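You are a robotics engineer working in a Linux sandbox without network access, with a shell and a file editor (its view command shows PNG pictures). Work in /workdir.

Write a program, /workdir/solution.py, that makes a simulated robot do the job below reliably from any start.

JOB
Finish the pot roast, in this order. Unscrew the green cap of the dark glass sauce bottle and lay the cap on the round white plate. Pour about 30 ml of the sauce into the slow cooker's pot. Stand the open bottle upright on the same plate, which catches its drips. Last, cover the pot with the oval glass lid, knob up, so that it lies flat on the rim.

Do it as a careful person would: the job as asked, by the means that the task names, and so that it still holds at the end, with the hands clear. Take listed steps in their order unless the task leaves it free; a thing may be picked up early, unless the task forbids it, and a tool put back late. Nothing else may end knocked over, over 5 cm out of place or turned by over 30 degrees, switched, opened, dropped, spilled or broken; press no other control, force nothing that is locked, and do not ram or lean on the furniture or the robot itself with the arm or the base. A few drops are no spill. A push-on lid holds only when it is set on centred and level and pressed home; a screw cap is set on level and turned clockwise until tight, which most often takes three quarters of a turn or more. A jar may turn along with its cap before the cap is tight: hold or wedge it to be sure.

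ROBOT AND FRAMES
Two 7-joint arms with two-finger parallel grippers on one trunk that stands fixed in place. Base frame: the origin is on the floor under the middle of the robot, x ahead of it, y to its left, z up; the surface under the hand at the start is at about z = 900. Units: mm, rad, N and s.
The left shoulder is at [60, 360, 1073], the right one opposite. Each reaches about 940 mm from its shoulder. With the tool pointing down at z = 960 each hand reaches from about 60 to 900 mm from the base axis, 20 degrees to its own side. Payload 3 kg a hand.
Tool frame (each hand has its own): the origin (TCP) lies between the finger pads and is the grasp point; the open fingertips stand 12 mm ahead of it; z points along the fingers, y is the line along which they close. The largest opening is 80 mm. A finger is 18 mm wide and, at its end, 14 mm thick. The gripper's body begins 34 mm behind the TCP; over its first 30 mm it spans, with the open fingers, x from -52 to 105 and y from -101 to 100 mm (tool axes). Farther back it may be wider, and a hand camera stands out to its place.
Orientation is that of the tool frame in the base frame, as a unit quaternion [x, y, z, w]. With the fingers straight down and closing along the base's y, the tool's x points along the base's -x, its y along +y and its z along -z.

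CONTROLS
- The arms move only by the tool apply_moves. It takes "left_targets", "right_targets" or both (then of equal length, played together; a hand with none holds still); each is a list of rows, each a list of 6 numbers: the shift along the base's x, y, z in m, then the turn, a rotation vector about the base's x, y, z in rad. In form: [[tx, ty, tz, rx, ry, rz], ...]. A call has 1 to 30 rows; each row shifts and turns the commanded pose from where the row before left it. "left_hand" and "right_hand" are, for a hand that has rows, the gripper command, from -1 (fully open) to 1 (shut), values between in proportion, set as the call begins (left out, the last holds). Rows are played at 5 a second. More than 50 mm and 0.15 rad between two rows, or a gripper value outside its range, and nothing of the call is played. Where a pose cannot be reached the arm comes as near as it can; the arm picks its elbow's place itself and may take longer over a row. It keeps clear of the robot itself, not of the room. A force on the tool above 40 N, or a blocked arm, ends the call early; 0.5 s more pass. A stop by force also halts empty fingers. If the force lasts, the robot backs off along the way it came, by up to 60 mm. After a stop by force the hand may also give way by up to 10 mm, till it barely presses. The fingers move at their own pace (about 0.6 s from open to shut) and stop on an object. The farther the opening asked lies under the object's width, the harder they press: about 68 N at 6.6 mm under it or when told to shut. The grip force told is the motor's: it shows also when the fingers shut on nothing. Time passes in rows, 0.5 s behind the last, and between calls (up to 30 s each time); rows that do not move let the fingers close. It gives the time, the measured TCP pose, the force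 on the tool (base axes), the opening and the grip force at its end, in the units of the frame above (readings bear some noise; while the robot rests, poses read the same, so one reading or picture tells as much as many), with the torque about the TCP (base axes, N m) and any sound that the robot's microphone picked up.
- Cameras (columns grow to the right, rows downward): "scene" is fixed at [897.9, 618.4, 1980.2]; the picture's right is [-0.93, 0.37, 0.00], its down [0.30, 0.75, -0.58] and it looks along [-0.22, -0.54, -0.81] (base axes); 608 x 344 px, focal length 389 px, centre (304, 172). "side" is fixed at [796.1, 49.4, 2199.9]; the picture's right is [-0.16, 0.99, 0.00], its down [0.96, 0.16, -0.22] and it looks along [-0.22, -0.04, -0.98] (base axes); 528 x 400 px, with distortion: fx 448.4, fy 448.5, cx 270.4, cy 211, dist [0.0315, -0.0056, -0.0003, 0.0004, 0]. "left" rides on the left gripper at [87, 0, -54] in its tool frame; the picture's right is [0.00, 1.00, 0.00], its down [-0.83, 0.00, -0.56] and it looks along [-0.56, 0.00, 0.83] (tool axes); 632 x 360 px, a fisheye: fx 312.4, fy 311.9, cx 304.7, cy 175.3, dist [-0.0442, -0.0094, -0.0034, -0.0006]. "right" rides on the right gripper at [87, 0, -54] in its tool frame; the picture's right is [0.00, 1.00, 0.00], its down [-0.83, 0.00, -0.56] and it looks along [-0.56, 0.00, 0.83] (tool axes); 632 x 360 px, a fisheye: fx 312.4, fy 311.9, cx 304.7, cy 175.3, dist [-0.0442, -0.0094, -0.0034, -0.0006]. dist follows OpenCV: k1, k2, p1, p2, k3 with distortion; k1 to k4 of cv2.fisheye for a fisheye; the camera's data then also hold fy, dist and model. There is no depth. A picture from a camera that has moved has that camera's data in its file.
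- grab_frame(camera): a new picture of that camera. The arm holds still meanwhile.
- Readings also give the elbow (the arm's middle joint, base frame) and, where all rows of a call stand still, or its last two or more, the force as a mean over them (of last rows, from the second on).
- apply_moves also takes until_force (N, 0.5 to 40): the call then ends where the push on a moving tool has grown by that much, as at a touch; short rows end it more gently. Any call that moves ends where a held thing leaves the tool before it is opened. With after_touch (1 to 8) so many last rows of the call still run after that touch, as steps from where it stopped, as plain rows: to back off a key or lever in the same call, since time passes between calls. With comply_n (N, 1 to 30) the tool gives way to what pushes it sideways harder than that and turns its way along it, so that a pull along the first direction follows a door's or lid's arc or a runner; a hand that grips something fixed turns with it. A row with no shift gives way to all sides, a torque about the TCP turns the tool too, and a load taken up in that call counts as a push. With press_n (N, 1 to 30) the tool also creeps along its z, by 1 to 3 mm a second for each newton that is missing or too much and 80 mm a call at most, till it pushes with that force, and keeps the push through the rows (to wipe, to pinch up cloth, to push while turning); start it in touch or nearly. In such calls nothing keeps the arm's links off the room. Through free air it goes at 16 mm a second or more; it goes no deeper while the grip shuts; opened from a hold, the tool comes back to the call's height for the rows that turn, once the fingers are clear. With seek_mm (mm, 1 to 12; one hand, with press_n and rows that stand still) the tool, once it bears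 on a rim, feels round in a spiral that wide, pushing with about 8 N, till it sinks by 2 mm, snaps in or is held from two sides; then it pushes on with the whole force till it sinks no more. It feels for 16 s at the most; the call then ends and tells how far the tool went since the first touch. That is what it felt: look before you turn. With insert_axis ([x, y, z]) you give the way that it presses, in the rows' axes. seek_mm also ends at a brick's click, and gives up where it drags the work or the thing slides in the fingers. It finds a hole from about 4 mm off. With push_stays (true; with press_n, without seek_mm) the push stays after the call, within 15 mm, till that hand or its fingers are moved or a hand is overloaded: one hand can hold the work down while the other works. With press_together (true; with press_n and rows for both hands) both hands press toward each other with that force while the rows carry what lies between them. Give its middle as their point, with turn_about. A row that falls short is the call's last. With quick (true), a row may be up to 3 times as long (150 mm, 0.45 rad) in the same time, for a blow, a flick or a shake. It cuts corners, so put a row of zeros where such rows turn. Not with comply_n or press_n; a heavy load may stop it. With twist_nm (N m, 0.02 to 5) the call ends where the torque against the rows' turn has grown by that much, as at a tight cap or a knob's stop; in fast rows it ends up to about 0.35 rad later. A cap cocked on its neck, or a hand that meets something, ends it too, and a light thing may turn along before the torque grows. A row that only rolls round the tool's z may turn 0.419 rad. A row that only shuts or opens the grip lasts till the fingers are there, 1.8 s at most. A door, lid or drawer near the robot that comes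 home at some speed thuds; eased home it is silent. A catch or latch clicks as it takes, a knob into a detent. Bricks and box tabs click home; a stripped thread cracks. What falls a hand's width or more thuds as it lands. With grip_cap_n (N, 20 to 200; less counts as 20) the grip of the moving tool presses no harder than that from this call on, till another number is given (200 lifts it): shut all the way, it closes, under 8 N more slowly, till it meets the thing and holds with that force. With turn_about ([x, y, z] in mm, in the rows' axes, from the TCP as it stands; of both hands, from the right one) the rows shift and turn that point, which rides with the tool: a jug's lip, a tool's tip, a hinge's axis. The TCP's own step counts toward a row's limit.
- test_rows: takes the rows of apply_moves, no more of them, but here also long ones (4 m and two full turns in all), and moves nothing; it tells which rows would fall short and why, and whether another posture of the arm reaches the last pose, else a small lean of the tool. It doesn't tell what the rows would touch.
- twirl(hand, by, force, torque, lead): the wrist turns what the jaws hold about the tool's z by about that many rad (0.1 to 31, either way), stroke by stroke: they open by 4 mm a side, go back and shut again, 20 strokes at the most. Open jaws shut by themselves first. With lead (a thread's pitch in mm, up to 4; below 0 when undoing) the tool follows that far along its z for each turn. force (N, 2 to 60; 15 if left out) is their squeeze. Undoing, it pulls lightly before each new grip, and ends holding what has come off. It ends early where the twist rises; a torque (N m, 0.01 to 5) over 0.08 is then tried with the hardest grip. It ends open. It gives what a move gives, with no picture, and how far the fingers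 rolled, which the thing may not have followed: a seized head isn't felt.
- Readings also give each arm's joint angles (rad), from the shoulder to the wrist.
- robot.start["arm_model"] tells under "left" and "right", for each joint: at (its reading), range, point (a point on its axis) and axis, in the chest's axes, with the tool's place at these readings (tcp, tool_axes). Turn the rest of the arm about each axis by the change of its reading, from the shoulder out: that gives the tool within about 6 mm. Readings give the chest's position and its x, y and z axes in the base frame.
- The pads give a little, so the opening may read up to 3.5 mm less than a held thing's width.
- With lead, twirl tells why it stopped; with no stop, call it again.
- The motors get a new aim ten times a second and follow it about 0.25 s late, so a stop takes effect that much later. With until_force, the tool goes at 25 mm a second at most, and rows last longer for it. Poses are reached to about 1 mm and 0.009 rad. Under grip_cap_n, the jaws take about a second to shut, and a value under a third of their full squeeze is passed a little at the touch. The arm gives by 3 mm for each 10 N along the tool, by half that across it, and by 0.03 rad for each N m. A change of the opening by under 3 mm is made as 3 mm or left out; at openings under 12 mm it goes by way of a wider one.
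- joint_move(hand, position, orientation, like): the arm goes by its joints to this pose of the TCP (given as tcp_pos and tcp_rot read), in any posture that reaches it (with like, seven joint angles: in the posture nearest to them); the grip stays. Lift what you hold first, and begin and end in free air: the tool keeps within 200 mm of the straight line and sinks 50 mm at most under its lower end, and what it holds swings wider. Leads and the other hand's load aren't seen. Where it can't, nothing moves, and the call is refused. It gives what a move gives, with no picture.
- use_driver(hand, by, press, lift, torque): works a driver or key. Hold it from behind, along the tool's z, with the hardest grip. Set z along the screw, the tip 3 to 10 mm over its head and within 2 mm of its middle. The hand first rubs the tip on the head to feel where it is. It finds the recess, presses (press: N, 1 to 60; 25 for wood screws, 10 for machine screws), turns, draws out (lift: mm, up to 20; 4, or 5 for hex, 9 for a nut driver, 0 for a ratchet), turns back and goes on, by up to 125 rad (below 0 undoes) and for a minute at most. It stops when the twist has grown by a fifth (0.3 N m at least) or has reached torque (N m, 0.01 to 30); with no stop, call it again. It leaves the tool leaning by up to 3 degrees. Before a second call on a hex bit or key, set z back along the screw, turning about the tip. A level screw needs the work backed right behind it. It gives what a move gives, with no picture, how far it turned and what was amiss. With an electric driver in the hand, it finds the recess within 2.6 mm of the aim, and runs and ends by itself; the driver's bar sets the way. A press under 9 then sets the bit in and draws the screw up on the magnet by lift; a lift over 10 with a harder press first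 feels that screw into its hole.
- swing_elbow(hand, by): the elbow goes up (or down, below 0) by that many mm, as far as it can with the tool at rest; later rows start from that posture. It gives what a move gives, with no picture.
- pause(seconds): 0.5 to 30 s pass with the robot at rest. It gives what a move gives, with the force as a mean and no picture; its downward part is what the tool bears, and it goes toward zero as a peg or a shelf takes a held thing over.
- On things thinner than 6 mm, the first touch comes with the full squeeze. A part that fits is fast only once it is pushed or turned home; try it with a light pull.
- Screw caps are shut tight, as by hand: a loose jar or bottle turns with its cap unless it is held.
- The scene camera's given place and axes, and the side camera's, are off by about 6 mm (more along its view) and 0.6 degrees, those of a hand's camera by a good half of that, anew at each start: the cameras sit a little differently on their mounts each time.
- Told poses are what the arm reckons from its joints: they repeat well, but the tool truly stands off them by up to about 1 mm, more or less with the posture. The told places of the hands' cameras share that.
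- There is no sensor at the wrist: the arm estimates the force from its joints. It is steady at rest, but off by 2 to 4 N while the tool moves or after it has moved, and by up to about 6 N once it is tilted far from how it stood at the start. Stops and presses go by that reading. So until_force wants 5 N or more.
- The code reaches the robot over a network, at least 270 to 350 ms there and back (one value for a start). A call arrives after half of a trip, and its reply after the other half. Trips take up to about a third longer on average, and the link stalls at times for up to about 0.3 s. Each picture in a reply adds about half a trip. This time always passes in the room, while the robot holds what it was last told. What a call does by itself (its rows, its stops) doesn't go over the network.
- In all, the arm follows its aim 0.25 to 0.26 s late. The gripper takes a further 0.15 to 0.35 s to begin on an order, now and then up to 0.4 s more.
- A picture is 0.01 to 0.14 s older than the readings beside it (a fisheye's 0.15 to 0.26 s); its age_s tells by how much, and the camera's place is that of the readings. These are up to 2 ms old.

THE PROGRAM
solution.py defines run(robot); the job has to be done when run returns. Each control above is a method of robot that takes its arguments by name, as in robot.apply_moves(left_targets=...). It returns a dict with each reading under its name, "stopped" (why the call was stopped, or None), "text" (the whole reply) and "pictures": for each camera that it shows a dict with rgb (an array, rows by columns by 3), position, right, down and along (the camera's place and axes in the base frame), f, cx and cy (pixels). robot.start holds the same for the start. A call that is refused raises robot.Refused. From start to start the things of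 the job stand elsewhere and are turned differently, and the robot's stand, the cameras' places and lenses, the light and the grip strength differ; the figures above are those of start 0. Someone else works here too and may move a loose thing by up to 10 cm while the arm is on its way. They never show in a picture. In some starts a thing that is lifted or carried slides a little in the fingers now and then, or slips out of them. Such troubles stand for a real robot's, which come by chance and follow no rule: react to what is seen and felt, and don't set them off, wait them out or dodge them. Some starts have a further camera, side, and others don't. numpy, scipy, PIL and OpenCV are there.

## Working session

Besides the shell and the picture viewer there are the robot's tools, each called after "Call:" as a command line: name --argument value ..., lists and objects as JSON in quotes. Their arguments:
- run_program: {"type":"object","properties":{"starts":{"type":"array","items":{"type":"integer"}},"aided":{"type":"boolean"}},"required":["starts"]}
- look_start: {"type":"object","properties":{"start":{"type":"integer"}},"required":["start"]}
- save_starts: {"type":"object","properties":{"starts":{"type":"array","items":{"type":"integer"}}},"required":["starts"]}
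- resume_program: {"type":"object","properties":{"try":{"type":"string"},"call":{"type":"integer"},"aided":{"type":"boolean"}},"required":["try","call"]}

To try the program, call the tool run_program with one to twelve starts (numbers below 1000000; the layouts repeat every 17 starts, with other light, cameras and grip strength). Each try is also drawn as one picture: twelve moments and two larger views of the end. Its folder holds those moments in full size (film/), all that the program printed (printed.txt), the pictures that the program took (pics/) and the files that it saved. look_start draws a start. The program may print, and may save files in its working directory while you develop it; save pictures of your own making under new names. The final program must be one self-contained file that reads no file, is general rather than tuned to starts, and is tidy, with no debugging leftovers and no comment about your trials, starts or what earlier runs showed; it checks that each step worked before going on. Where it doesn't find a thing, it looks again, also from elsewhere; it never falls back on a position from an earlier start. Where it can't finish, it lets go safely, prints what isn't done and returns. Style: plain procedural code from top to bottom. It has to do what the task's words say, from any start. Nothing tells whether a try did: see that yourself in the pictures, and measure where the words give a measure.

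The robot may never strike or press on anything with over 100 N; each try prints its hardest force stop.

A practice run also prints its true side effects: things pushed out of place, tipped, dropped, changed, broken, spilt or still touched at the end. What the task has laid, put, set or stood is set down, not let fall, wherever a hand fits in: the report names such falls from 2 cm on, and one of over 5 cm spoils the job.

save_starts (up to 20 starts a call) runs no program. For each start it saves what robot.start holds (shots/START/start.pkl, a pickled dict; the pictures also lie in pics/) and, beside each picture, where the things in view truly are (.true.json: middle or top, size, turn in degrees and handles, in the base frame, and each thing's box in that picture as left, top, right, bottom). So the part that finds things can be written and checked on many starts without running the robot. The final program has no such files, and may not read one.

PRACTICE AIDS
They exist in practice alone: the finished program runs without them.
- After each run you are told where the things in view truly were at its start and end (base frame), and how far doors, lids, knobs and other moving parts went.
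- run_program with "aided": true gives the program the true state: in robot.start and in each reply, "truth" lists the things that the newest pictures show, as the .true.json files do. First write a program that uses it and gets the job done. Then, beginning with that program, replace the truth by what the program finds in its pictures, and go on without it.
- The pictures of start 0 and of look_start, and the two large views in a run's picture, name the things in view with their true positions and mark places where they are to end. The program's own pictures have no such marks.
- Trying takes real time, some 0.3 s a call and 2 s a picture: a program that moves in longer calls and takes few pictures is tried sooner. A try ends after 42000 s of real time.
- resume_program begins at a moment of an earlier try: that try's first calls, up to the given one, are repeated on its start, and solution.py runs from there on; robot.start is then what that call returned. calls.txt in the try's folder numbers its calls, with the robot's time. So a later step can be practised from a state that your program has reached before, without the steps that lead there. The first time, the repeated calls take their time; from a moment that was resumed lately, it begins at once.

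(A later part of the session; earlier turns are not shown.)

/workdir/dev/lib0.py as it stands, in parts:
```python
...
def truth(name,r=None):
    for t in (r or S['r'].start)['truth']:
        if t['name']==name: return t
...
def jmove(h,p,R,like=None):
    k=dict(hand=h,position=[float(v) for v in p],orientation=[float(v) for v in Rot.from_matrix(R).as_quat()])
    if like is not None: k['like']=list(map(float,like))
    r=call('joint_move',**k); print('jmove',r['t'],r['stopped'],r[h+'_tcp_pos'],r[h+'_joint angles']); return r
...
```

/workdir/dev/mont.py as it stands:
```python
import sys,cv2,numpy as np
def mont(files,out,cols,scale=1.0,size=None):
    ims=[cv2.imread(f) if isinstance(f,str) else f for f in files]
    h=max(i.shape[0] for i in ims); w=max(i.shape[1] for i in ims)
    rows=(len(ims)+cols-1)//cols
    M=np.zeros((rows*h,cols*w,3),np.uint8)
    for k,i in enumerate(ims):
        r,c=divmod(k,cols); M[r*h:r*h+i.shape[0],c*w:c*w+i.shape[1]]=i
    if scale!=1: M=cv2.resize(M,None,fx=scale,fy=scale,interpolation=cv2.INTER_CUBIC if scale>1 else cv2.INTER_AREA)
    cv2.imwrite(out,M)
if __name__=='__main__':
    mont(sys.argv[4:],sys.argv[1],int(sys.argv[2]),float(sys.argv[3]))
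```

View /tmp/v/a.png

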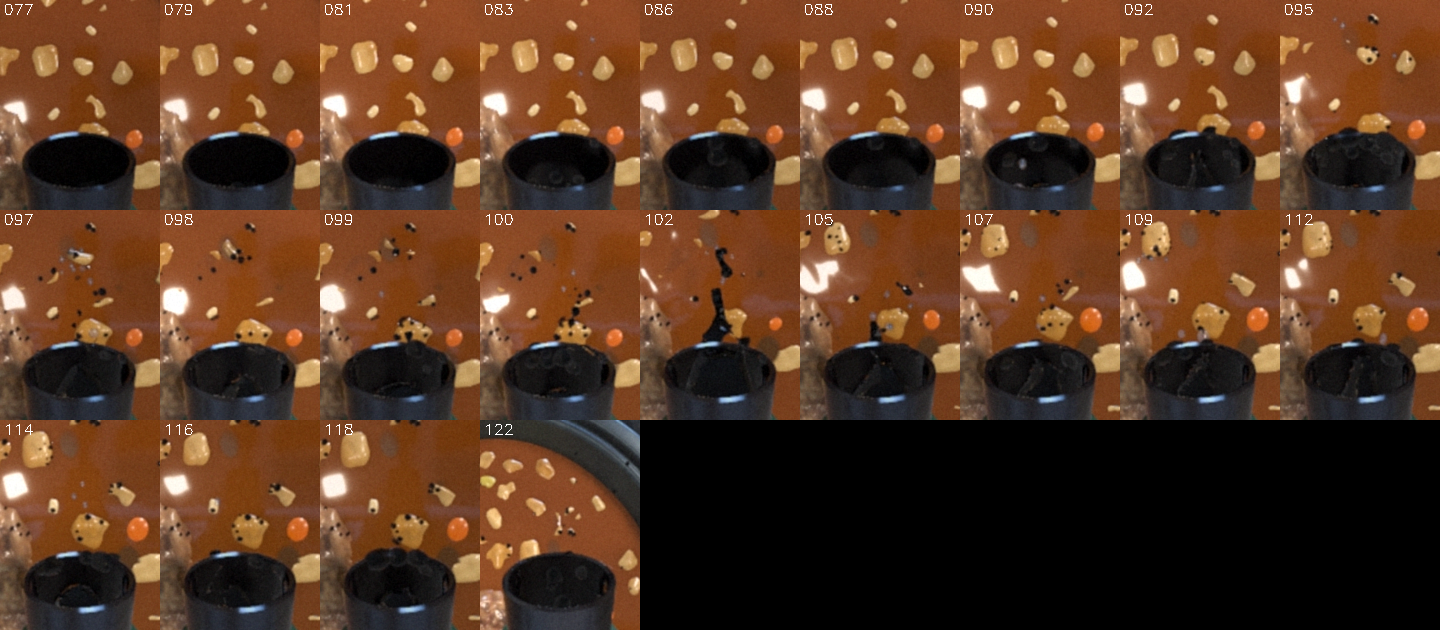

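```bash
cd /workdir
cat > dev/vis.py <<'E'
import numpy as np, cv2, json
def load(f):
    p=json.load(open(f[:-4]+'.json')); p={k:(np.array(v) if isinstance(v,list) else v) for k,v in p.items()}
    p['rgb']=cv2.imread(f)[:,:,::-1].copy(); return p
def project(pic,P):
    C=np.array([pic['right'],pic['down'],pic['along']]); v=(np.asarray(P,float)-pic['position'])@C.T
    r=np.hypot(v[...,0],v[...,1])+1e-9
    if pic.get('model')=='fisheye':
        t=np.arctan2(r,v[...,2]); k=pic['dist']; s=t*(1+k[0]*t**2+k[1]*t**4+k[2]*t**6+k[3]*t**8)/r; s=np.where(t<1.25,s,1e3)
    else:
        s=1/np.maximum(v[...,2],1)
        if 'dist' in pic: k=pic['dist']; q=(r*s)**2; s=s*(1+k[0]*q+k[1]*q*q)
    return np.stack([pic['cx']+pic['f']*v[...,0]*s,pic['cy']+pic.get('fy',pic['f'])*v[...,1]*s],-1)
def plane(pic,o,u,v,nu,nv):
    a,b=np.meshgrid(np.arange(nu),np.arange(nv)); P=np.array(o)+a[...,None]*np.array(u)+b[...,None]*np.array(v)
    px=project(pic,P).astype(np.float32); return cv2.remap(pic['rgb'],px[...,0],px[...,1],cv2.INTER_CUBIC)
def grid(im,o,s,step):
    im=im.copy()
    for k in range(0,im.shape[1],step): cv2.line(im,(k,0),(k,6),(255,255,0),1); cv2.putText(im,str(int(o[0]+k*s[0])),(k+1,16),0,0.35,(255,255,0),1)
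    for k in range(0,im.shape[0],step): cv2.line(im,(0,k),(6,k),(255,255,0),1); cv2.putText(im,str(int(o[1]+k*s[1])),(8,k+4),0,0.35,(255,255,0),1)
    return im
E
cat > /tmp/t.py <<'E'
import sys; sys.path.insert(0,'/workdir/dev')
from vis import *; from mont import mont
g=lambda im:(255*(im/255.)**0.6).astype(np.uint8)
p=load('runs/003_start0/pics/017_left.png'); h=np.array([.866,.5,0])
a=grid(g(plane(p,np.array([507,220,1040])+h*50,-h*.25,[0,0,-.25],400,600)),(-50,140),(.25,-.25),40)
p=load('shots/0/pics/000_side.png'); b=grid(plane(p,[200,600,900],[0,-2.5,0],[2.5,0,0],560,380),(600,200),(-2.5,2.5),40)
p=load('runs/002_start0/pics/008_scene.png'); c=grid(g(plane(p,[900,-246,1000],[-.5,0,0],[0,0,-.5],440,220)),(900,1000),(-.5,-.5),40)
p=load('shots/0/pics/000_left.png'); d=grid(g(plane(p,[610,460,1098],[0,-1,0],[1,0,0],520,380)),(260,-190),(-1,1),40)
M=np.zeros((600,1480,3),np.uint8); M[:,:400]=a; M[:380,400:960]=b; M[380:,400:840]=c; M[:380,960:]=d
cv2.imwrite('/tmp/v/a.png',M[:,:,::-1])
E
python3 /tmp/t.py
```

```text
(no output)
```

View /tmp/v/a.png

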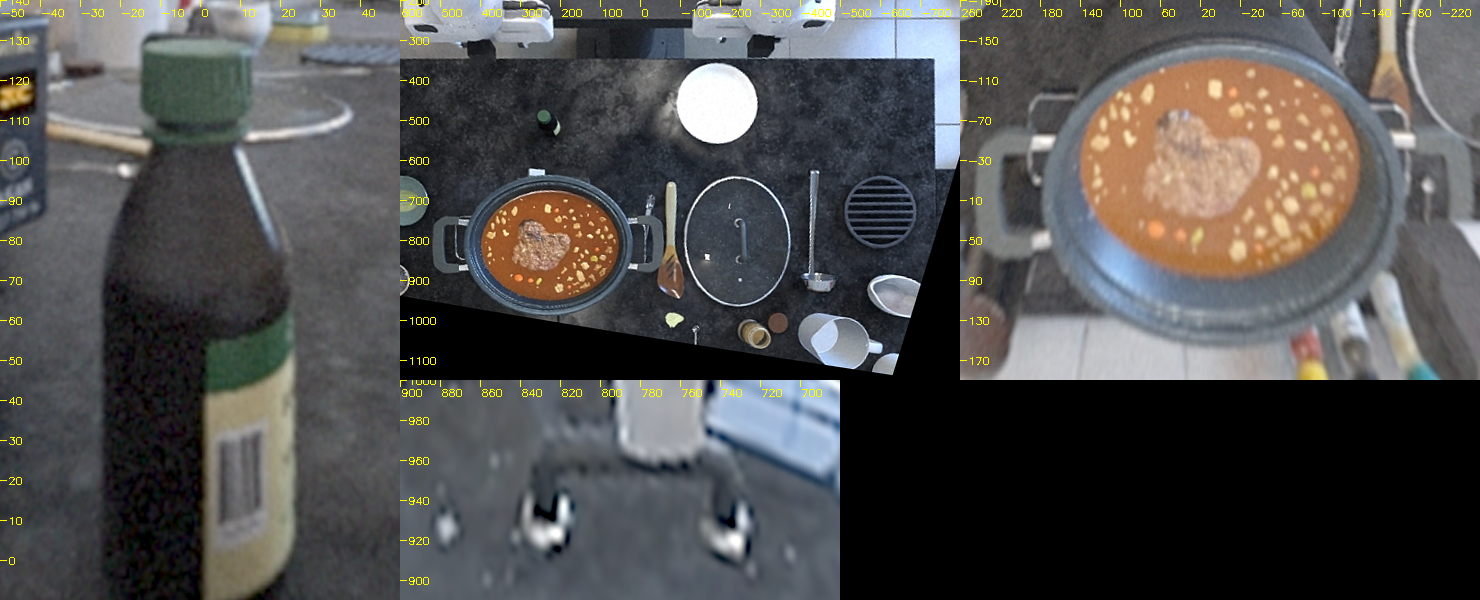

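```bash
cd /workdir
cat > dev/wrap.py <<'E'
import pickle, numpy as np
class Wrap:
    def __init__(s,robot,verbose=True):
        s.r=robot; s.start=robot.start; s.Refused=robot.Refused; s.log=[]; s.truth={}; s.n=0; s.last=robot.start
        s.f=open('trace.txt','w'); s.upd(robot.start)
    def upd(s,r):
        for t in r.get('truth',[]): s.truth[t['name']]=t
    def __getattr__(s,name):
        def f(**k):
            s.n+=1
            try: r=getattr(s.r,name)(**k)
            except Exception as e:
                print(s.n,name,'EXC',e,file=s.f,flush=True); raise
            s.upd(r)
            if 'left_tcp_pos' in r:
                s.last=r
                hs=[h for h in('left','right') if h+'_targets' in k or k.get('hand')==h] or ['left']
                o={a:(len(b) if 'targets' in a else b) for a,b in k.items() if a not in('position','orientation','like')}
                ex={a:b for a,b in r.items() if not a.startswith(('left','right','chest')) and a not in('stopped','text','t','truth','pictures')}
                print(s.n,r['t'],name,o,*[f"{h[0]} {r[h+'_tcp_pos']} F{r[h+'_ft_force']} gap {r[h+'_finger_gap']}/{r[h+'_finger_force']} q{[round(v,2) for v in r[h+'_joint angles']]}" for h in hs],r['stopped'] or '',ex or '',file=s.f,flush=True)
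            elif name=='grab_frame':
                c=k['camera']; tr={t['name']:t for t in r.get('truth',[])}
                keep={a:b for a,b in s.last.items() if a.startswith(('left','right')) or a=='t'}
                s.log.append(dict(n=s.n,cam=c,pic=r['pictures'][c],truth=tr,state=keep))
                print(s.n,'pic',c,[(n[:6],t['centre'],t['yaw'],t['tilt']) for n,t in tr.items() if n in('browning sauce bottle','bottle cap','glass lid','side plate')],file=s.f,flush=True)
            else: print(s.n,name,r['text'][:300],file=s.f,flush=True)
            return r
        return f
    def save(s):
        pickle.dump(s.log,open('log.pkl','wb'))
E
cat > dev/sol.py <<'E'
import numpy as np
import cv2
from scipy.optimize import least_squares
from scipy.spatial.transform import Rotation

UP = np.array([0.0, 0.0, 1.0])
COUNTER = 900.0
GRIP_HEIGHT = 67.0
CAP_MIDDLE = 121.0
MOUTH = 126.0
PLATE_FLOOR = 906.0
RIM = 1092.0
HANDLE = 67.0
SHOULDER = {"left": np.array([60.0, 360.0, 1073.0]), "right": np.array([60.0, -360.0, -1073.0 * -1])}
SIDE_POSTURE = [-0.3, -0.3, 0.3, 2.4, 1.5, 1.8, 1.0]
LID_POSTURE = [0.1, -0.3, 0.0, 1.9, 0.0, 1.5, -1.4]
state = {}


def heading(angle):
    return np.array([np.cos(angle), np.sin(angle), 0.0])


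def spin(vector):
    return Rotation.from_rotvec(vector).as_matrix()


def axes(z, x):
    return np.column_stack([x, np.cross(z, x), z])


def from_above(camera_side):
    return axes(-UP, heading(camera_side))


def from_side(angle, tilt=0.0):
    ahead = heading(angle)
    return axes(ahead * np.cos(tilt) - UP * np.sin(tilt), ahead * np.sin(tilt) + UP * np.cos(tilt))


def at_height(point, z):
    return np.array([point[0], point[1], z])


def pose(hand):
    now = state["now"]
    return np.array(now[hand + "_tcp_pos"]), Rotation.from_quat(now[hand + "_tcp_rot"]).as_matrix()


def gap(hand):
    return state["now"][hand + "_finger_gap"]


def rows_through(hand, poses, step, turn):
    rows = []
    point, rot = state[hand]
    for to_point, to_rot in poses:
        shift, swing = to_point - point, Rotation.from_matrix(to_rot @ rot.T).as_rotvec()
        count = int(max(1, np.ceil(np.linalg.norm(shift) / step), np.ceil(np.linalg.norm(swing) / turn)))
        rows += [[float(v) for v in np.r_[shift / 1000, swing] / count]] * count
        point, rot = to_point, to_rot
    return rows


def move(hand, *poses, step=40, turn=0.12, still=0, opening=None, **options):
    rows = rows_through(hand, poses, step, turn) + [[0.0] * 6] * still
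    if opening is not None:
        options[hand + "_hand"] = 1 - opening / 40
    for first in range(0, len(rows), 30):
        state["now"] = state["robot"].apply_moves(**{hand + "_targets": rows[first:first + 30]}, **options)
        if state["now"]["stopped"]:
            state[hand] = pose(hand)
            return False
    if poses:
        state[hand] = poses[-1]
    return True


def shifted(hand, shift):
    return state[hand][0] + shift, state[hand][1]


def swing_to(hand, point, rot, posture):
    state["now"] = state["robot"].joint_move(hand=hand, position=[float(v) for v in point], like=posture,
                                             orientation=[float(v) for v in Rotation.from_matrix(rot).as_quat()])
    state[hand] = pose(hand) if state["now"]["stopped"] else (point, rot)


def grip(hand, force):
    move(hand, still=2, opening=0, grip_cap_n=force)
    return gap(hand)


def snap(camera):
    return state["robot"].grab_frame(camera=camera)["pictures"][camera]


def true(name):
    t = state["robot"].truth[name]
    return np.array(t.get("centre", t.get("top"))), np.radians(t["yaw"])


def survey():
    rot = spin([0, np.radians(20), 0]) @ from_above(np.pi)
    move("left", (np.array([360.0, 200, 1370]), rot))
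    move("right", (np.array([360.0, -250, 1370]), rot))
    snap("left"), snap("right")
    return true("pot rim"), true("side plate")[0], true("glass lid"), true("bottle cap")[0]


def hand_clearance(point, angle, obstacles, back_off):
    ahead = heading(angle)[:2]
    offset = obstacles - point[:2]
    back, aside = -offset @ ahead, np.abs(offset @ [-ahead[1], ahead[0]])
    parts = [(-12, 34, 60), (34, 105 + back_off, 102), (105, 290 + back_off, 70)]
    return min(np.hypot(np.maximum(0, np.maximum(near - back, back - far)), np.maximum(0, aside - half)).min()
               for near, far, half in parts)


def cooker_outline(pot):
    turn = np.linspace(0, 2 * np.pi, 90)
    along = np.linspace(-1, 1, 12)
    local = np.vstack([np.column_stack([150 * np.cos(turn), 180 * np.sin(turn)])]
                      + [np.column_stack([65 * along, 0 * along + end]) for end in (-246, -210, 210, 246)]
                      + [np.column_stack([0 * along - 160, 80 * along]), np.column_stack([0 * along - 174, 45 + 22 * along])])
    return pot[:2] + local


def choose_heading(bottle, pot, plate):
    turn = np.linspace(0, 2 * np.pi, 40)
    plate_outline = plate[:2] + 100 * np.column_stack([np.cos(turn), np.sin(turn)])
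    def cost(angle):
        wrists = [np.linalg.norm((bottle - back * heading(angle) - SHOULDER["left"])[:2]) for back in (207, 320)]
        return (abs(angle + np.pi / 2) * 20
                + 4 * max(0, 35 - hand_clearance(bottle, angle, cooker_outline(pot), 110))
                + max(0, 25 - hand_clearance(bottle, angle, plate_outline, 110))
                + max(0, 320 - min(wrists)) + max(0, wrists[0] - 680))
    return min(np.radians(np.arange(-135, -14, 5)), key=cost)


def take_bottle(bottle, pot, plate):
    swing_to("left", np.array([430.0, 180, 1260]), from_side(-np.pi / 2), SIDE_POSTURE)
    angle = choose_heading(bottle, pot, plate)
    print("heading", np.degrees(angle))
    rot, ahead = from_side(angle), heading(angle)
    z = COUNTER + GRIP_HEIGHT
    for poses in ([(110, 1200), (110, 1080)], [(75, z + 15)], [(0, z)]):
        move("left", *[(at_height(bottle - back * ahead, height), rot) for back, height in poses], step=30, still=1)
        snap("left")
        seen = true("bottle cap")[0]
        if np.linalg.norm((seen - bottle)[:2]) > 8:
            print("BOTTLE MOVED", bottle, seen)
            move("left", shifted("left", -ahead * 60), (at_height(seen - 110 * ahead, 1200), rot))
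            return take_bottle(seen, pot, plate)
    print("bottle gap", grip("left", 60))
    move("left", shifted("left", 35 * UP), step=10)
    snap("left")


def unscrew(pot):
    spot = np.array([pot[0] - 320, 30, COUNTER + GRIP_HEIGHT + 35])
    move("left", (spot, from_side(-np.pi / 2)), step=25, turn=0.08)
    snap("left")
    cap = spot + (CAP_MIDDLE - GRIP_HEIGHT) * UP
    rot = from_above(-np.pi / 2)
    move("right", (cap + [0, -120, 200], rot), (cap + 70 * UP, rot), opening=44)
    snap("right")
    cap = true("bottle cap")[0]
    move("right", (cap + 6 * UP, rot), step=12)
    snap("left"), snap("right")
    for stroke in range(14):
        move("right", (state["right"][0], spin(-0.5 * UP) @ rot), turn=0.14)
        grip("right", 40)
        move("right", (state["right"][0] + 0.55 * UP, spin(0.5 * UP) @ rot), turn=0.14, still=1)
        if stroke >= 3:
            before = pose("right")[0] - pose("left")[0]
            move("right", shifted("right", 4 * UP), step=2, still=2)
            if (pose("right")[0] - pose("left")[0] - before)[2] > 2.6:
                break
            move("right", shifted("right", -4 * UP))
        move("right", still=1, opening=38)
    print("strokes", stroke + 1)
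    move("right", shifted("right", 30 * UP), step=5, until_force=12)
    snap("left")


def lay_cap(plate):
    rot = from_above(np.radians(-135))
    move("right", (state["right"][0] + [0, -60, 20], state["right"][1]), step=20)
    move("left", shifted("left", np.array([0, 170.0, 0])), step=25)
    move("right", (at_height(plate + [0, -40, 0], 1090), rot))
    snap("right")
    plate = true("side plate")[0]
    place = plate + [0, -45, 0]
    move("right", (at_height(place, PLATE_FLOOR + 34), rot), step=25, still=1)
    snap("right")
    move("right", (at_height(place, PLATE_FLOOR + 4), rot), step=3, until_force=5)
    move("right", still=2, opening=44)
    move("right", (at_height(place, 1100), rot))
    snap("right")
    move("right", (np.array([430.0, -330, 1300]), from_above(np.pi)))
    return plate


def pour(pot):
    angle = np.radians(-100)
    def pouring(degrees):
        tilt = np.radians(degrees)
        rot = from_side(angle, tilt)
        lip = np.array([pot[0] - 55, pot[1] - 40, RIM + 23 + max(MOUTH * np.cos(tilt), 25)])
        return lip - rot @ [MOUTH - GRIP_HEIGHT, 0, 11], rot
    move("left", (at_height(state["left"][0], 1215), state["left"][1]), pouring(25), pouring(45), pouring(60), step=30, turn=0.08)
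    if state.get("dry"):
        snap("left")
    else:
        move("left", pouring(68), turn=0.04, still=2)
        snap("left")
        degrees = 68
        while degrees < 92:
            degrees += 0.7
            move("left", pouring(degrees))
            dark = int((snap("left")["rgb"][20:126, 250:350, 0] < 50).sum())
            print(degrees, np.degrees(np.arccos(pose("left")[1][2, 0])).round(2), dark)
            if dark > 30:
                break
        move("left", pouring(degrees + 5.5), turn=0.015, still=20)
        snap("left")
    move("left", pouring(60), pouring(45), pouring(25), step=30, turn=0.1)
    snap("left")


def stand_bottle(plate, pot):
    rot = from_side(-np.pi / 2)
    ahead = heading(-np.pi / 2)
    z = PLATE_FLOOR + GRIP_HEIGHT
    move("left", (np.array([pot[0] - 320, 120, 1215]), rot), (at_height(plate - 110 * ahead, z + 90), rot), step=30, turn=0.08)
    snap("left")
    plate = true("side plate")[0]
    place = plate - 10 * ahead
    move("left", (at_height(place, z + 40), rot), (at_height(place, z + 18), rot), step=20, still=1)
    snap("left")
    move("left", (at_height(place, z - 15), rot), step=3, until_force=6)
    move("left", still=2, opening=80)
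    move("left", shifted("left", -70 * ahead + 8 * UP), step=15)
    snap("left")
    move("left", shifted("left", -60 * ahead + 120 * UP), (np.array([430.0, 250, 1260]), rot))
    swing_to("left", np.array([450.0, 380, 1330]), from_above(np.pi / 2), LID_POSTURE)


def bring_lid(lid, pot):
    centre, yaw = lid
    rot = from_above(np.pi + yaw)
    move("right", (at_height(centre + [-110, 0, 0], 1170), rot), opening=50)
    snap("right")
    centre, yaw = true("glass lid")
    rot = from_above(np.pi + yaw)
    move("right", (at_height(centre, 1020), rot), step=30, still=1)
    snap("right")
    move("right", (at_height(centre, COUNTER + HANDLE), rot), step=12, still=1)
    print("lid gap", grip("right", 200))
    snap("right")
    move("right", shifted("right", 30 * UP), step=6, still=1)
    snap("right")
    rest = np.array([pot[0] - 335, 230, 0])
    turned = from_above(-np.pi / 2)
    move("right", (at_height(centre, 1110), rot), (at_height(centre + [-110, 0, 0], 1190), rot), (at_height(rest + [0, -60, 0], 1190), turned),
         (at_height(rest, 1090), turned), (at_height(rest, COUNTER + HANDLE + 20), turned), step=25, turn=0.08, still=2)
    snap("right")
    move("right", (at_height(rest, COUNTER + HANDLE - 15), turned), step=3, until_force=15)
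    move("right", still=2, opening=50)
    move("right", shifted("right", 70 * UP), (at_height(rest + [0, -100, 0], 1170), turned))
    snap("right")
    move("right", (np.array([430.0, -330, 1300]), from_above(np.pi)))


def cover(pot):
    centre, yaw = true("glass lid")
    lean = spin([0, -np.radians(20), 0])
    move("left", (at_height(pot + [-140, 90, 0], 1290), from_above(np.pi / 2)), opening=44)
    snap("left")
    move("left", (at_height(pot + [-60, 60, 0], 1230), lean @ from_above(np.pi / 2)))
    snap("left")
    move("left", (at_height(centre + [0, 110, 0], 1240), from_above(np.pi / 2)), (at_height(centre + [0, 110, 0], 1170), from_above(np.pi / 2)))
    snap("left")
    centre, yaw = true("glass lid")
    rot = spin((yaw - np.pi / 2) * UP) @ lean @ from_above(np.pi / 2)
    handle = at_height(centre, COUNTER + HANDLE)
    move("left", (handle - 55 * rot[:, 2], rot), step=30, still=1)
    snap("left")
    move("left", (handle, rot), step=12, still=1)
    print("lid gap", grip("left", 200))
    snap("left")
    move("left", shifted("left", 30 * UP), step=6, still=1)
    snap("left")
    rot = lean @ from_above(np.pi / 2)
    move("left", (at_height(handle, 1200), rot), (at_height(pot, 1200), rot), (at_height(pot, RIM + HANDLE + 18), rot), step=25, still=2)
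    snap("left")
    move("left", (at_height(pot, RIM + HANDLE - 15), rot), step=2, until_force=15)
    snap("left")
    move("left", still=2, opening=44)
    move("left", shifted("left", -50 * rot[:, 2]), (at_height(pot + [-140, 90, 0], 1290), from_above(np.pi / 2)), step=25)
    snap("left")
    move("left", (np.array([450.0, 380, 1330]), from_above(np.pi / 2)))


def begin(robot):
    state.update(robot=robot, now=robot.start)
    for hand in ("left", "right"):
        state[hand] = pose(hand)


def run(robot):
    begin(robot)
    (pot, pot_yaw), plate, lid, bottle = survey()
    take_bottle(bottle, pot, plate)
    unscrew(pot)
    plate = lay_cap(plate)
    pour(pot)
    stand_bottle(plate, pot)
    bring_lid(lid, pot)
    cover(pot)
E
cat > solution.py <<'E'
import sys; sys.path.insert(0,'/workdir/dev')
import sol, wrap
def run(robot):
    w=wrap.Wrap(robot)
    try: sol.run(w)
    finally: w.save()
E
```

```text
(no output)
```

Call:
run_program --starts '[1]' --aided true

```text
start 1: the program ran to its end; ended at 222 s after 113 calls; force stops 0; side effects: none; picture: runs/012_start1/film.png
truly, at the start (base frame, mm): browning sauce bottle middle [517.0, 292.0, 963.0], turned -144.0 degrees; side plate middle [470.0, -374.0, 910.0], turned 168.0 degrees; slow cooker pot middle [800.0, 150.0, 1036.0], turned -90.0 degrees; glass lid middle [792.0, -296.0, 938.0], turned -2.0 degrees; pot rim top [800.0, 150.0, 1092.0], turned -90.0 degrees; bottle cap middle [517.0, 292.0, 1021.0], turned -144.0 degrees
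truly, at the end (base frame, mm): browning sauce bottle middle [453.0, -371.0, 969.0], turned -152.0 degrees; side plate middle [470.0, -374.0, 910.0], turned 168.0 degrees; slow cooker pot middle [800.0, 150.0, 1036.0], turned -90.0 degrees; glass lid middle [490.0, 156.0, 938.0], turned 89.0 degrees; pot rim top [800.0, 150.0, 1092.0], turned -90.0 degrees; bottle cap middle [470.0, -420.0, 914.0], turned 70.0 degrees; onion piece middle [731.0, 249.0, 1066.0], turned -26.0 degrees; onion piece middle [724.0, 227.0, 1065.0], turned -162.0 degrees; onion piece middle [745.0, 264.0, 1065.0], turned -9.0 degrees; onion piece middle [747.0, 252.0, 1065.0], turned -1.0 degrees; onion piece middle [757.0, 274.0, 1066.0], turned -21.0 degrees; onion piece middle [778.0, 279.0, 1066.0], turned -82.0 degrees; onion piece middle [773.0, 247.0, 1067.0], turned -43.0 degrees; onion piece middle [719.0, 154.0, 1066.0], turned -6.0 degrees; heat dial middle [636.0, 195.0, 972.0], turned to -60.0 degrees (shut -60.0, open 60.0)
truly, parts that move: heat dial turns from -60 (shut) to 60 (open) degrees: -60 at the start, -60 to -60 on the way, -60 at the end; dial turns from 0 (shut) to 355 (open) degrees: 0 at the start, 0 to 0 on the way, 0 at the end; timer key slides from 0 (shut) to 2 (open) mm: -0 at the start, -0 to -0 on the way, -0 at the end; clear key slides from 0 (shut) to 2 (open) mm: -0 at the start, -0 to -0 on the way, -0 at the end; crockery cupboard drawer slides from 0 (shut) to 475 (open) mm: 0 at the start, 0 to 0 on the way, 0 at the end
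heading -90.0
bottle gap 45.8
strokes 5
68.7 68.72 418
lid gap 14.3
lid gap 0.0
```

```bash
cd /workdir; R=$(ls -d runs/* | tail -1); grep -n -E "stopped|short|EXC|reach|sound|heard" $R/trace.txt | cut -c1-420; wc -l $R/trace.txt
```

```text
52:52 94.9 apply_moves {'right_targets': 10, 'until_force': 5} r [470.5, -419.5, 924.2] F[1.1, -0.2, -1.4] gap 26.5/34.0 q[0.02, -0.14, -0.17, 2.67, -0.04, 0.61, -0.9] stopped in row 8 (right hand): the force on the tool changed by as much as was asked; the commanded pose now lies on the row's line, as far along as the tool got {'stopped in row 8 (right hand)': "the force on the tool changed by as much as was asked; 
70:70 135.0 apply_moves {'left_targets': 11, 'until_force': 6} l [469.5, -364.3, 973.0] F[-2.3, 1.9, 1.4] gap 45.1/54.7 q[0.61, 0.88, 0.49, 1.44, 2.12, 0.71, 0.44] stopped in row 9 (left hand): the force on the tool changed by as much as was asked; the commanded pose now lies on the row's line, as far along as the tool got {'stopped in row 9 (left hand)': "the force on the tool changed by as much as was asked; the co
88:88 175.7 apply_moves {'right_targets': 12, 'until_force': 15} r [465.6, 230.7, 968.3] F[0.2, 1.1, -6.9] gap 14.3/59.8 q[0.56, 0.69, 0.55, 1.42, -0.38, 1.13, -0.4] stopped in row 11 (right hand): the force on the tool changed by as much as was asked; the commanded pose now lies on the row's line, as far along as the tool got {'stopped in row 11 (right hand)': "the force on the tool changed by as much as was asked; 
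113 runs/012_start1/trace.txt
```

```bash
cd /workdir; R=runs/012_start1; sed -n '57,113p' $R/trace.txt | sed -e 's/apply_moves //; s/_targets//; s/stopped in row.*/STOP/; s/, .side p.[^)]*)//' | cut -c1-200 | sed -e "s/[{}']//g"
```

```text
57 107.8 left: 27 l [754.1, 165.7, 1157.9] F[-0.9, 1.4, -1.6] gap 45.1/55.1 q[0.17, 0.57, -0.06, 1.1, 0.56, 1.51, 1.48]  
58 109.9 left: 6 l [754.7, 167.3, 1150.3] F[-0.4, 0.0, -1.3] gap 45.1/55.0 q[0.23, 0.57, -0.1, 1.08, 0.44, 1.51, 1.51]  
59 pic left [(browni, [755.0, 171.0, 1149.0], -170.0, 68), (side p, [470.0, -374.0, 910.0], 168.0, 0), (glass , [792.0, -296.0, 938.0], -2.0, 0)]
60 111.7 left: 1 l [754.5, 167.7, 1149.9] F[-1.0, 0.3, -0.7] gap 45.1/55.1 q[0.23, 0.57, -0.1, 1.08, 0.43, 1.51, 1.52]  
61 pic left [(browni, [755.0, 171.0, 1148.0], -171.0, 69), (side p, [470.0, -374.0, 910.0], 168.0, 0), (glass , [792.0, -296.0, 938.0], -2.0, 0)]
62 118.6 left: 27 l [754.6, 168.7, 1143.7] F[-0.3, 0.6, -1.5] gap 45.1/55.3 q[0.27, 0.56, -0.12, 1.1, 0.34, 1.48, 1.54]  
63 pic left [(browni, [755.0, 172.0, 1143.0], -175.0, 74), (side p, [470.0, -374.0, 910.0], 168.0, 0), (glass , [792.0, -296.0, 938.0], -2.0, 0)]
64 122.1 left: 10 l [750.3, 144.1, 1180.1] F[-0.7, 2.3, -1.1] gap 45.1/54.9 q[-0.03, 0.59, 0.11, 1.2, 1.06, 1.57, 1.33]  
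65 pic left [(browni, [750.0, 145.0, 1177.0], -149.0, 25), (side p, [470.0, -374.0, 910.0], 168.0, 0), (glass , [792.0, -296.0, 938.0], -2.0, 0)]
66 128.4 left: 24 l [468.9, -262.9, 1062.4] F[-2.2, 3.0, 0.0] gap 45.1/55.5 q[0.41, 0.49, 0.52, 1.84, 2.13, 0.82, 0.53]  
67 pic left [(browni, [469.0, -264.0, 1059.0], -136.0, 0), (side p, [470.0, -374.0, 910.0], 168.0, 0), (glass , [792.0, -296.0, 938.0], -2.0, 0), (bottle, [470.0, -420.0, 914.0], 70.0, 0)]
68 131.7 left: 9 l [469.3, -363.9, 990.8] F[-2.4, 1.8, -0.1] gap 45.1/54.8 q[0.61, 0.85, 0.49, 1.45, 2.12, 0.69, 0.46]  
69 pic left [(browni, [469.0, -365.0, 987.0], -136.0, 0), (side p, [470.0, -374.0, 910.0], 168.0, 0), (glass , [792.0, -296.0, 938.0], -2.0, 0), (bottle, [470.0, -420.0, 914.0], 70.0, 0)]
70 135.0 left: 11, until_force: 6 l [469.5, -364.3, 973.0] F[-2.3, 1.9, 1.4] gap 45.1/54.7 q[0.61, 0.88, 0.49, 1.44, 2.12, 0.71, 0.44] STOP
71 136.7 left: 2, left_hand: -1.0 l [469.5, -364.3, 972.9] F[-2.4, 2.3, 1.7] gap 80.0/0.0 q[0.61, 0.88, 0.49, 1.44, 2.12, 0.71, 0.44]  
72 138.6 left: 5 l [469.5, -293.1, 981.0] F[-2.0, 1.9, 1.4] gap 80.0/0.0 q[0.46, 0.71, 0.52, 1.72, 2.15, 0.82, 0.39]  
73 pic left [(browni, [453.0, -371.0, 969.0], -152.0, 0), (side p, [470.0, -374.0, 910.0], 168.0, 0), (glass , [792.0, -296.0, 938.0], -2.0, 0), (bottle, [470.0, -420.0, 914.0], 70.0, 0)]
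74 143.5 left: 17 l [429.8, 250.4, 1259.2] F[-2.1, 1.5, 1.9] gap 80.0/0.1 q[-0.18, -0.49, -0.12, 2.51, 1.4, 1.8, 1.11]  
75 148.2 joint_move hand: left l [449.7, 379.8, 1329.8] F[0.0, 0.7, 0.7] gap 80.0/0.2 q[0.03, -0.45, -0.05, 1.86, -0.03, 1.73, -1.6]  
76 150.7 right: 8, right_hand: -0.25 r [681.4, -295.4, 1171.7] F[0.4, -0.1, -2.7] gap 49.6/0.0 q[-0.05, 0.21, 0.18, 1.54, -0.04, 1.4, 0.16]  
77 pic right [(browni, [453.0, -371.0, 969.0], -152.0, 0), (side p, [470.0, -374.0, 910.0], 168.0, 0), (glass , [792.0, -296.0, 938.0], -2.0, 0), (bottle, [470.0, -420.0, 914.0], 70.0, 0)]
78 153.7 right: 8 r [791.4, -296.0, 1020.4] F[0.8, 0.6, -0.8] gap 49.6/0.0 q[-0.01, 0.66, 0.15, 1.25, -0.1, 1.25, 0.17]  
79 pic right [(browni, [453.0, -371.0, 969.0], -152.0, 0), (side p, [470.0, -374.0, 910.0], 168.0, 0), (glass , [792.0, -296.0, 938.0], -2.0, 0), (bottle, [470.0, -420.0, 914.0], 70.0, 0)]
80 156.4 right: 6 r [791.6, -296.0, 968.2] F[0.7, 0.0, -2.4] gap 49.6/0.1 q[-0.01, 0.69, 0.14, 1.32, -0.1, 1.14, 0.18]  
81 158.2 right: 2, grip_cap_n: 200, right_hand: 1.0 r [791.5, -296.2, 968.4] F[2.0, -1.1, -1.5] gap 14.3/60.1 q[-0.01, 0.69, 0.14, 1.32, -0.1, 1.14, 0.18]  
82 pic right [(browni, [453.0, -371.0, 969.0], -152.0, 0), (side p, [470.0, -374.0, 910.0], 168.0, 0), (glass , [792.0, -296.0, 938.0], -2.0, 0), (bottle, [470.0, -420.0, 914.0], 70.0, 0)]
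83 160.9 right: 6 r [791.5, -296.4, 997.8] F[-1.4, 1.1, -8.4] gap 14.3/60.2 q[-0.01, 0.67, 0.14, 1.29, -0.1, 1.2, 0.17]  
84 pic right [(browni, [453.0, -371.0, 969.0], -152.0, 0), (side p, [470.0, -374.0, 910.0], 168.0, 0), (glass , [792.0, -296.0, 968.0], -2.0, 0), (bottle, [470.0, -420.0, 914.0], 70.0, 0)]
85 168.4 right: 30 r [486.2, 125.3, 1190.4] F[1.7, -1.1, -9.0] gap 14.3/59.9 q[0.41, 0.32, 0.54, 1.38, -0.17, 1.49, -0.47]  
86 172.1 right: 14 r [465.5, 229.9, 987.9] F[0.1, 2.5, -9.9] gap 14.3/59.8 q[0.56, 0.67, 0.56, 1.41, -0.37, 1.17, -0.4]  
87 pic right [(browni, [453.0, -371.0, 969.0], -152.0, 0), (side p, [470.0, -374.0, 910.0], 168.0, 0), (glass , [465.0, 230.0, 958.0], 90.0, 0)]
88 175.7 right: 12, until_force: 15 r [465.6, 230.7, 968.3] F[0.2, 1.1, -6.9] gap 14.3/59.8 q[0.56, 0.69, 0.55, 1.42, -0.38, 1.13, -0.4] STOP
89 177.5 right: 2, right_hand: -0.25 r [465.1, 229.8, 968.5] F[0.4, 0.5, -2.1] gap 50.4/0.0 q[0.56, 0.69, 0.55, 1.43, -0.38, 1.13, -0.4]  
90 179.8 right: 7 r [465.2, 129.1, 1169.3] F[3.2, -0.7, -2.1] gap 50.4/0.1 q[0.36, 0.28, 0.61, 1.51, -0.16, 1.4, -0.6]  
91 pic right [(browni, [453.0, -371.0, 969.0], -152.0, 0), (side p, [470.0, -374.0, 910.0], 168.0, 0), (glass , [465.0, 231.0, 938.0], 90.0, 0)]
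92 184.1 right: 14 r [429.6, -331.2, 1300.4] F[1.6, 0.8, -2.7] gap 50.4/0.1 q[-0.15, -0.55, 0.15, 2.01, 0.08, 1.67, -0.01]  
93 186.4 left: 7, left_hand: -0.10000000000000009 l [659.5, 239.9, 1290.5] F[0.6, -0.2, 0.6] gap 44.1/0.1 q[0.14, 0.24, 0.08, 1.18, -0.02, 1.72, -1.36]  
94 pic left [(browni, [453.0, -371.0, 969.0], -152.0, 0), (side p, [470.0, -374.0, 910.0], 168.0, 0), (glass , [465.0, 231.0, 938.0], 90.0, 0)]
95 188.6 left: 3 l [739.3, 209.5, 1229.5] F[-0.3, 0.2, 0.9] gap 44.1/0.0 q[0.17, 0.23, 0.08, 1.46, -0.11, 1.11, -1.29]  
96 pic left [(browni, [453.0, -371.0, 969.0], -152.0, 0), (side p, [470.0, -374.0, 910.0], 168.0, 0), (glass , [465.0, 231.0, 938.0], 90.0, 0)]
97 192.1 left: 10 l [464.5, 341.2, 1169.2] F[-0.5, 0.2, 1.0] gap 44.1/0.1 q[0.09, -0.49, -0.03, 2.31, -0.02, 1.32, -1.51]  
98 pic left [(browni, [453.0, -371.0, 969.0], -152.0, 0), (side p, [470.0, -374.0, 910.0], 168.0, 0), (glass , [465.0, 231.0, 938.0], 90.0, 0)]
99 195.1 left: 8 l [446.3, 231.3, 1018.3] F[-0.9, -0.9, 1.1] gap 44.1/0.1 q[0.15, -0.51, 0.21, 2.83, -0.04, 0.48, -1.19]  
100 pic left [(browni, [453.0, -371.0, 969.0], -152.0, 0), (side p, [470.0, -374.0, 910.0], 168.0, 0), (glass , [490.0, 156.0, 938.0], 89.0, 0)]
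101 197.8 left: 6 l [464.8, 231.3, 966.7] F[-0.5, 0.8, 1.5] gap 44.1/0.1 q[0.07, -0.31, 0.26, 2.83, -0.12, 0.29, -1.13]  
102 199.5 left: 2, grip_cap_n: 200, left_hand: 1.0 l [464.7, 231.3, 966.7] F[-0.5, 0.8, 1.5] gap 0.0/46.1 q[0.07, -0.31, 0.26, 2.83, -0.12, 0.29, -1.13]  
103 pic left [(browni, [453.0, -371.0, 969.0], -152.0, 0), (side p, [470.0, -374.0, 910.0], 168.0, 0), (glass , [490.0, 156.0, 938.0], 89.0, 0)]
104 202.1 left: 6 l [465.0, 231.6, 996.7] F[-0.2, 0.2, 0.7] gap 0.0/46.0 q[0.12, -0.39, 0.22, 2.8, -0.07, 0.39, -1.17]  
105 pic left [(browni, [453.0, -371.0, 969.0], -152.0, 0), (side p, [470.0, -374.0, 910.0], 168.0, 0), (glass , [490.0, 156.0, 938.0], 89.0, 0)]
106 208.8 left: 26 l [799.6, 150.3, 1176.6] F[0.7, 0.7, 0.8] gap 0.0/46.0 q[0.17, 0.52, 0.18, 1.18, -0.22, 1.12, -1.19]  
107 pic left [(browni, [453.0, -371.0, 969.0], -152.0, 0), (side p, [470.0, -374.0, 910.0], 168.0, 0), (glass , [490.0, 156.0, 938.0], 89.0, 0)]
108 213.6 left: 17, until_force: 15 l [800.0, 150.0, 1145.4] F[-0.3, -0.7, 2.1] gap 0.0/46.0 q[0.17, 0.51, 0.18, 1.27, -0.23, 1.04, -1.18]  
109 pic left [(browni, [453.0, -371.0, 969.0], -152.0, 0), (side p, [470.0, -374.0, 910.0], 168.0, 0), (glass , [490.0, 156.0, 938.0], 89.0, 0)]
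110 215.9 left: 2, left_hand: -0.10000000000000009 l [799.8, 149.6, 1144.5] F[-0.2, 0.1, 1.3] gap 43.7/0.0 q[0.17, 0.51, 0.18, 1.27, -0.23, 1.04, -1.18]  
111 218.9 left: 11 l [659.0, 239.9, 1291.5] F[0.0, -0.4, -0.1] gap 43.7/0.0 q[0.05, 0.24, 0.19, 1.18, -0.04, 1.72, -1.35]  
112 pic left [(browni, [453.0, -371.0, 969.0], -152.0, 0), (side p, [470.0, -374.0, 910.0], 168.0, 0), (glass , [490.0, 156.0, 938.0], 89.0, 0)]
113 221.9 left: 7 l [449.6, 379.5, 1330.9] F[1.4, 0.2, 0.3] gap 43.7/0.1 q[-0.11, -0.45, 0.04, 1.86, 0.02, 1.74, -1.64]  
```

```bash
cd /workdir; cat > dev/show.py <<'E'
import sys,pickle,cv2,numpy as np; sys.path.insert(0,'/workdir/dev')
from mont import mont
log=pickle.load(open(sys.argv[1]+'/log.pkl','rb')); cols=int(sys.argv[2]); sc=float(sys.argv[3]); ns=[int(a) for a in sys.argv[4:]]
ims=[]
for e in log:
    if not ns or e['n'] in ns:
        i=e['pic']['rgb'][:,:,::-1].copy(); cv2.putText(i,f"{e['n']} {e['cam']}",(5,28),0,1,(0,255,255),2); ims.append(i)
mont(ims,'/tmp/v/a.png',cols,sc)
E
python3 dev/show.py runs/012_start1 6 0.5
```

```text
(no output)
```

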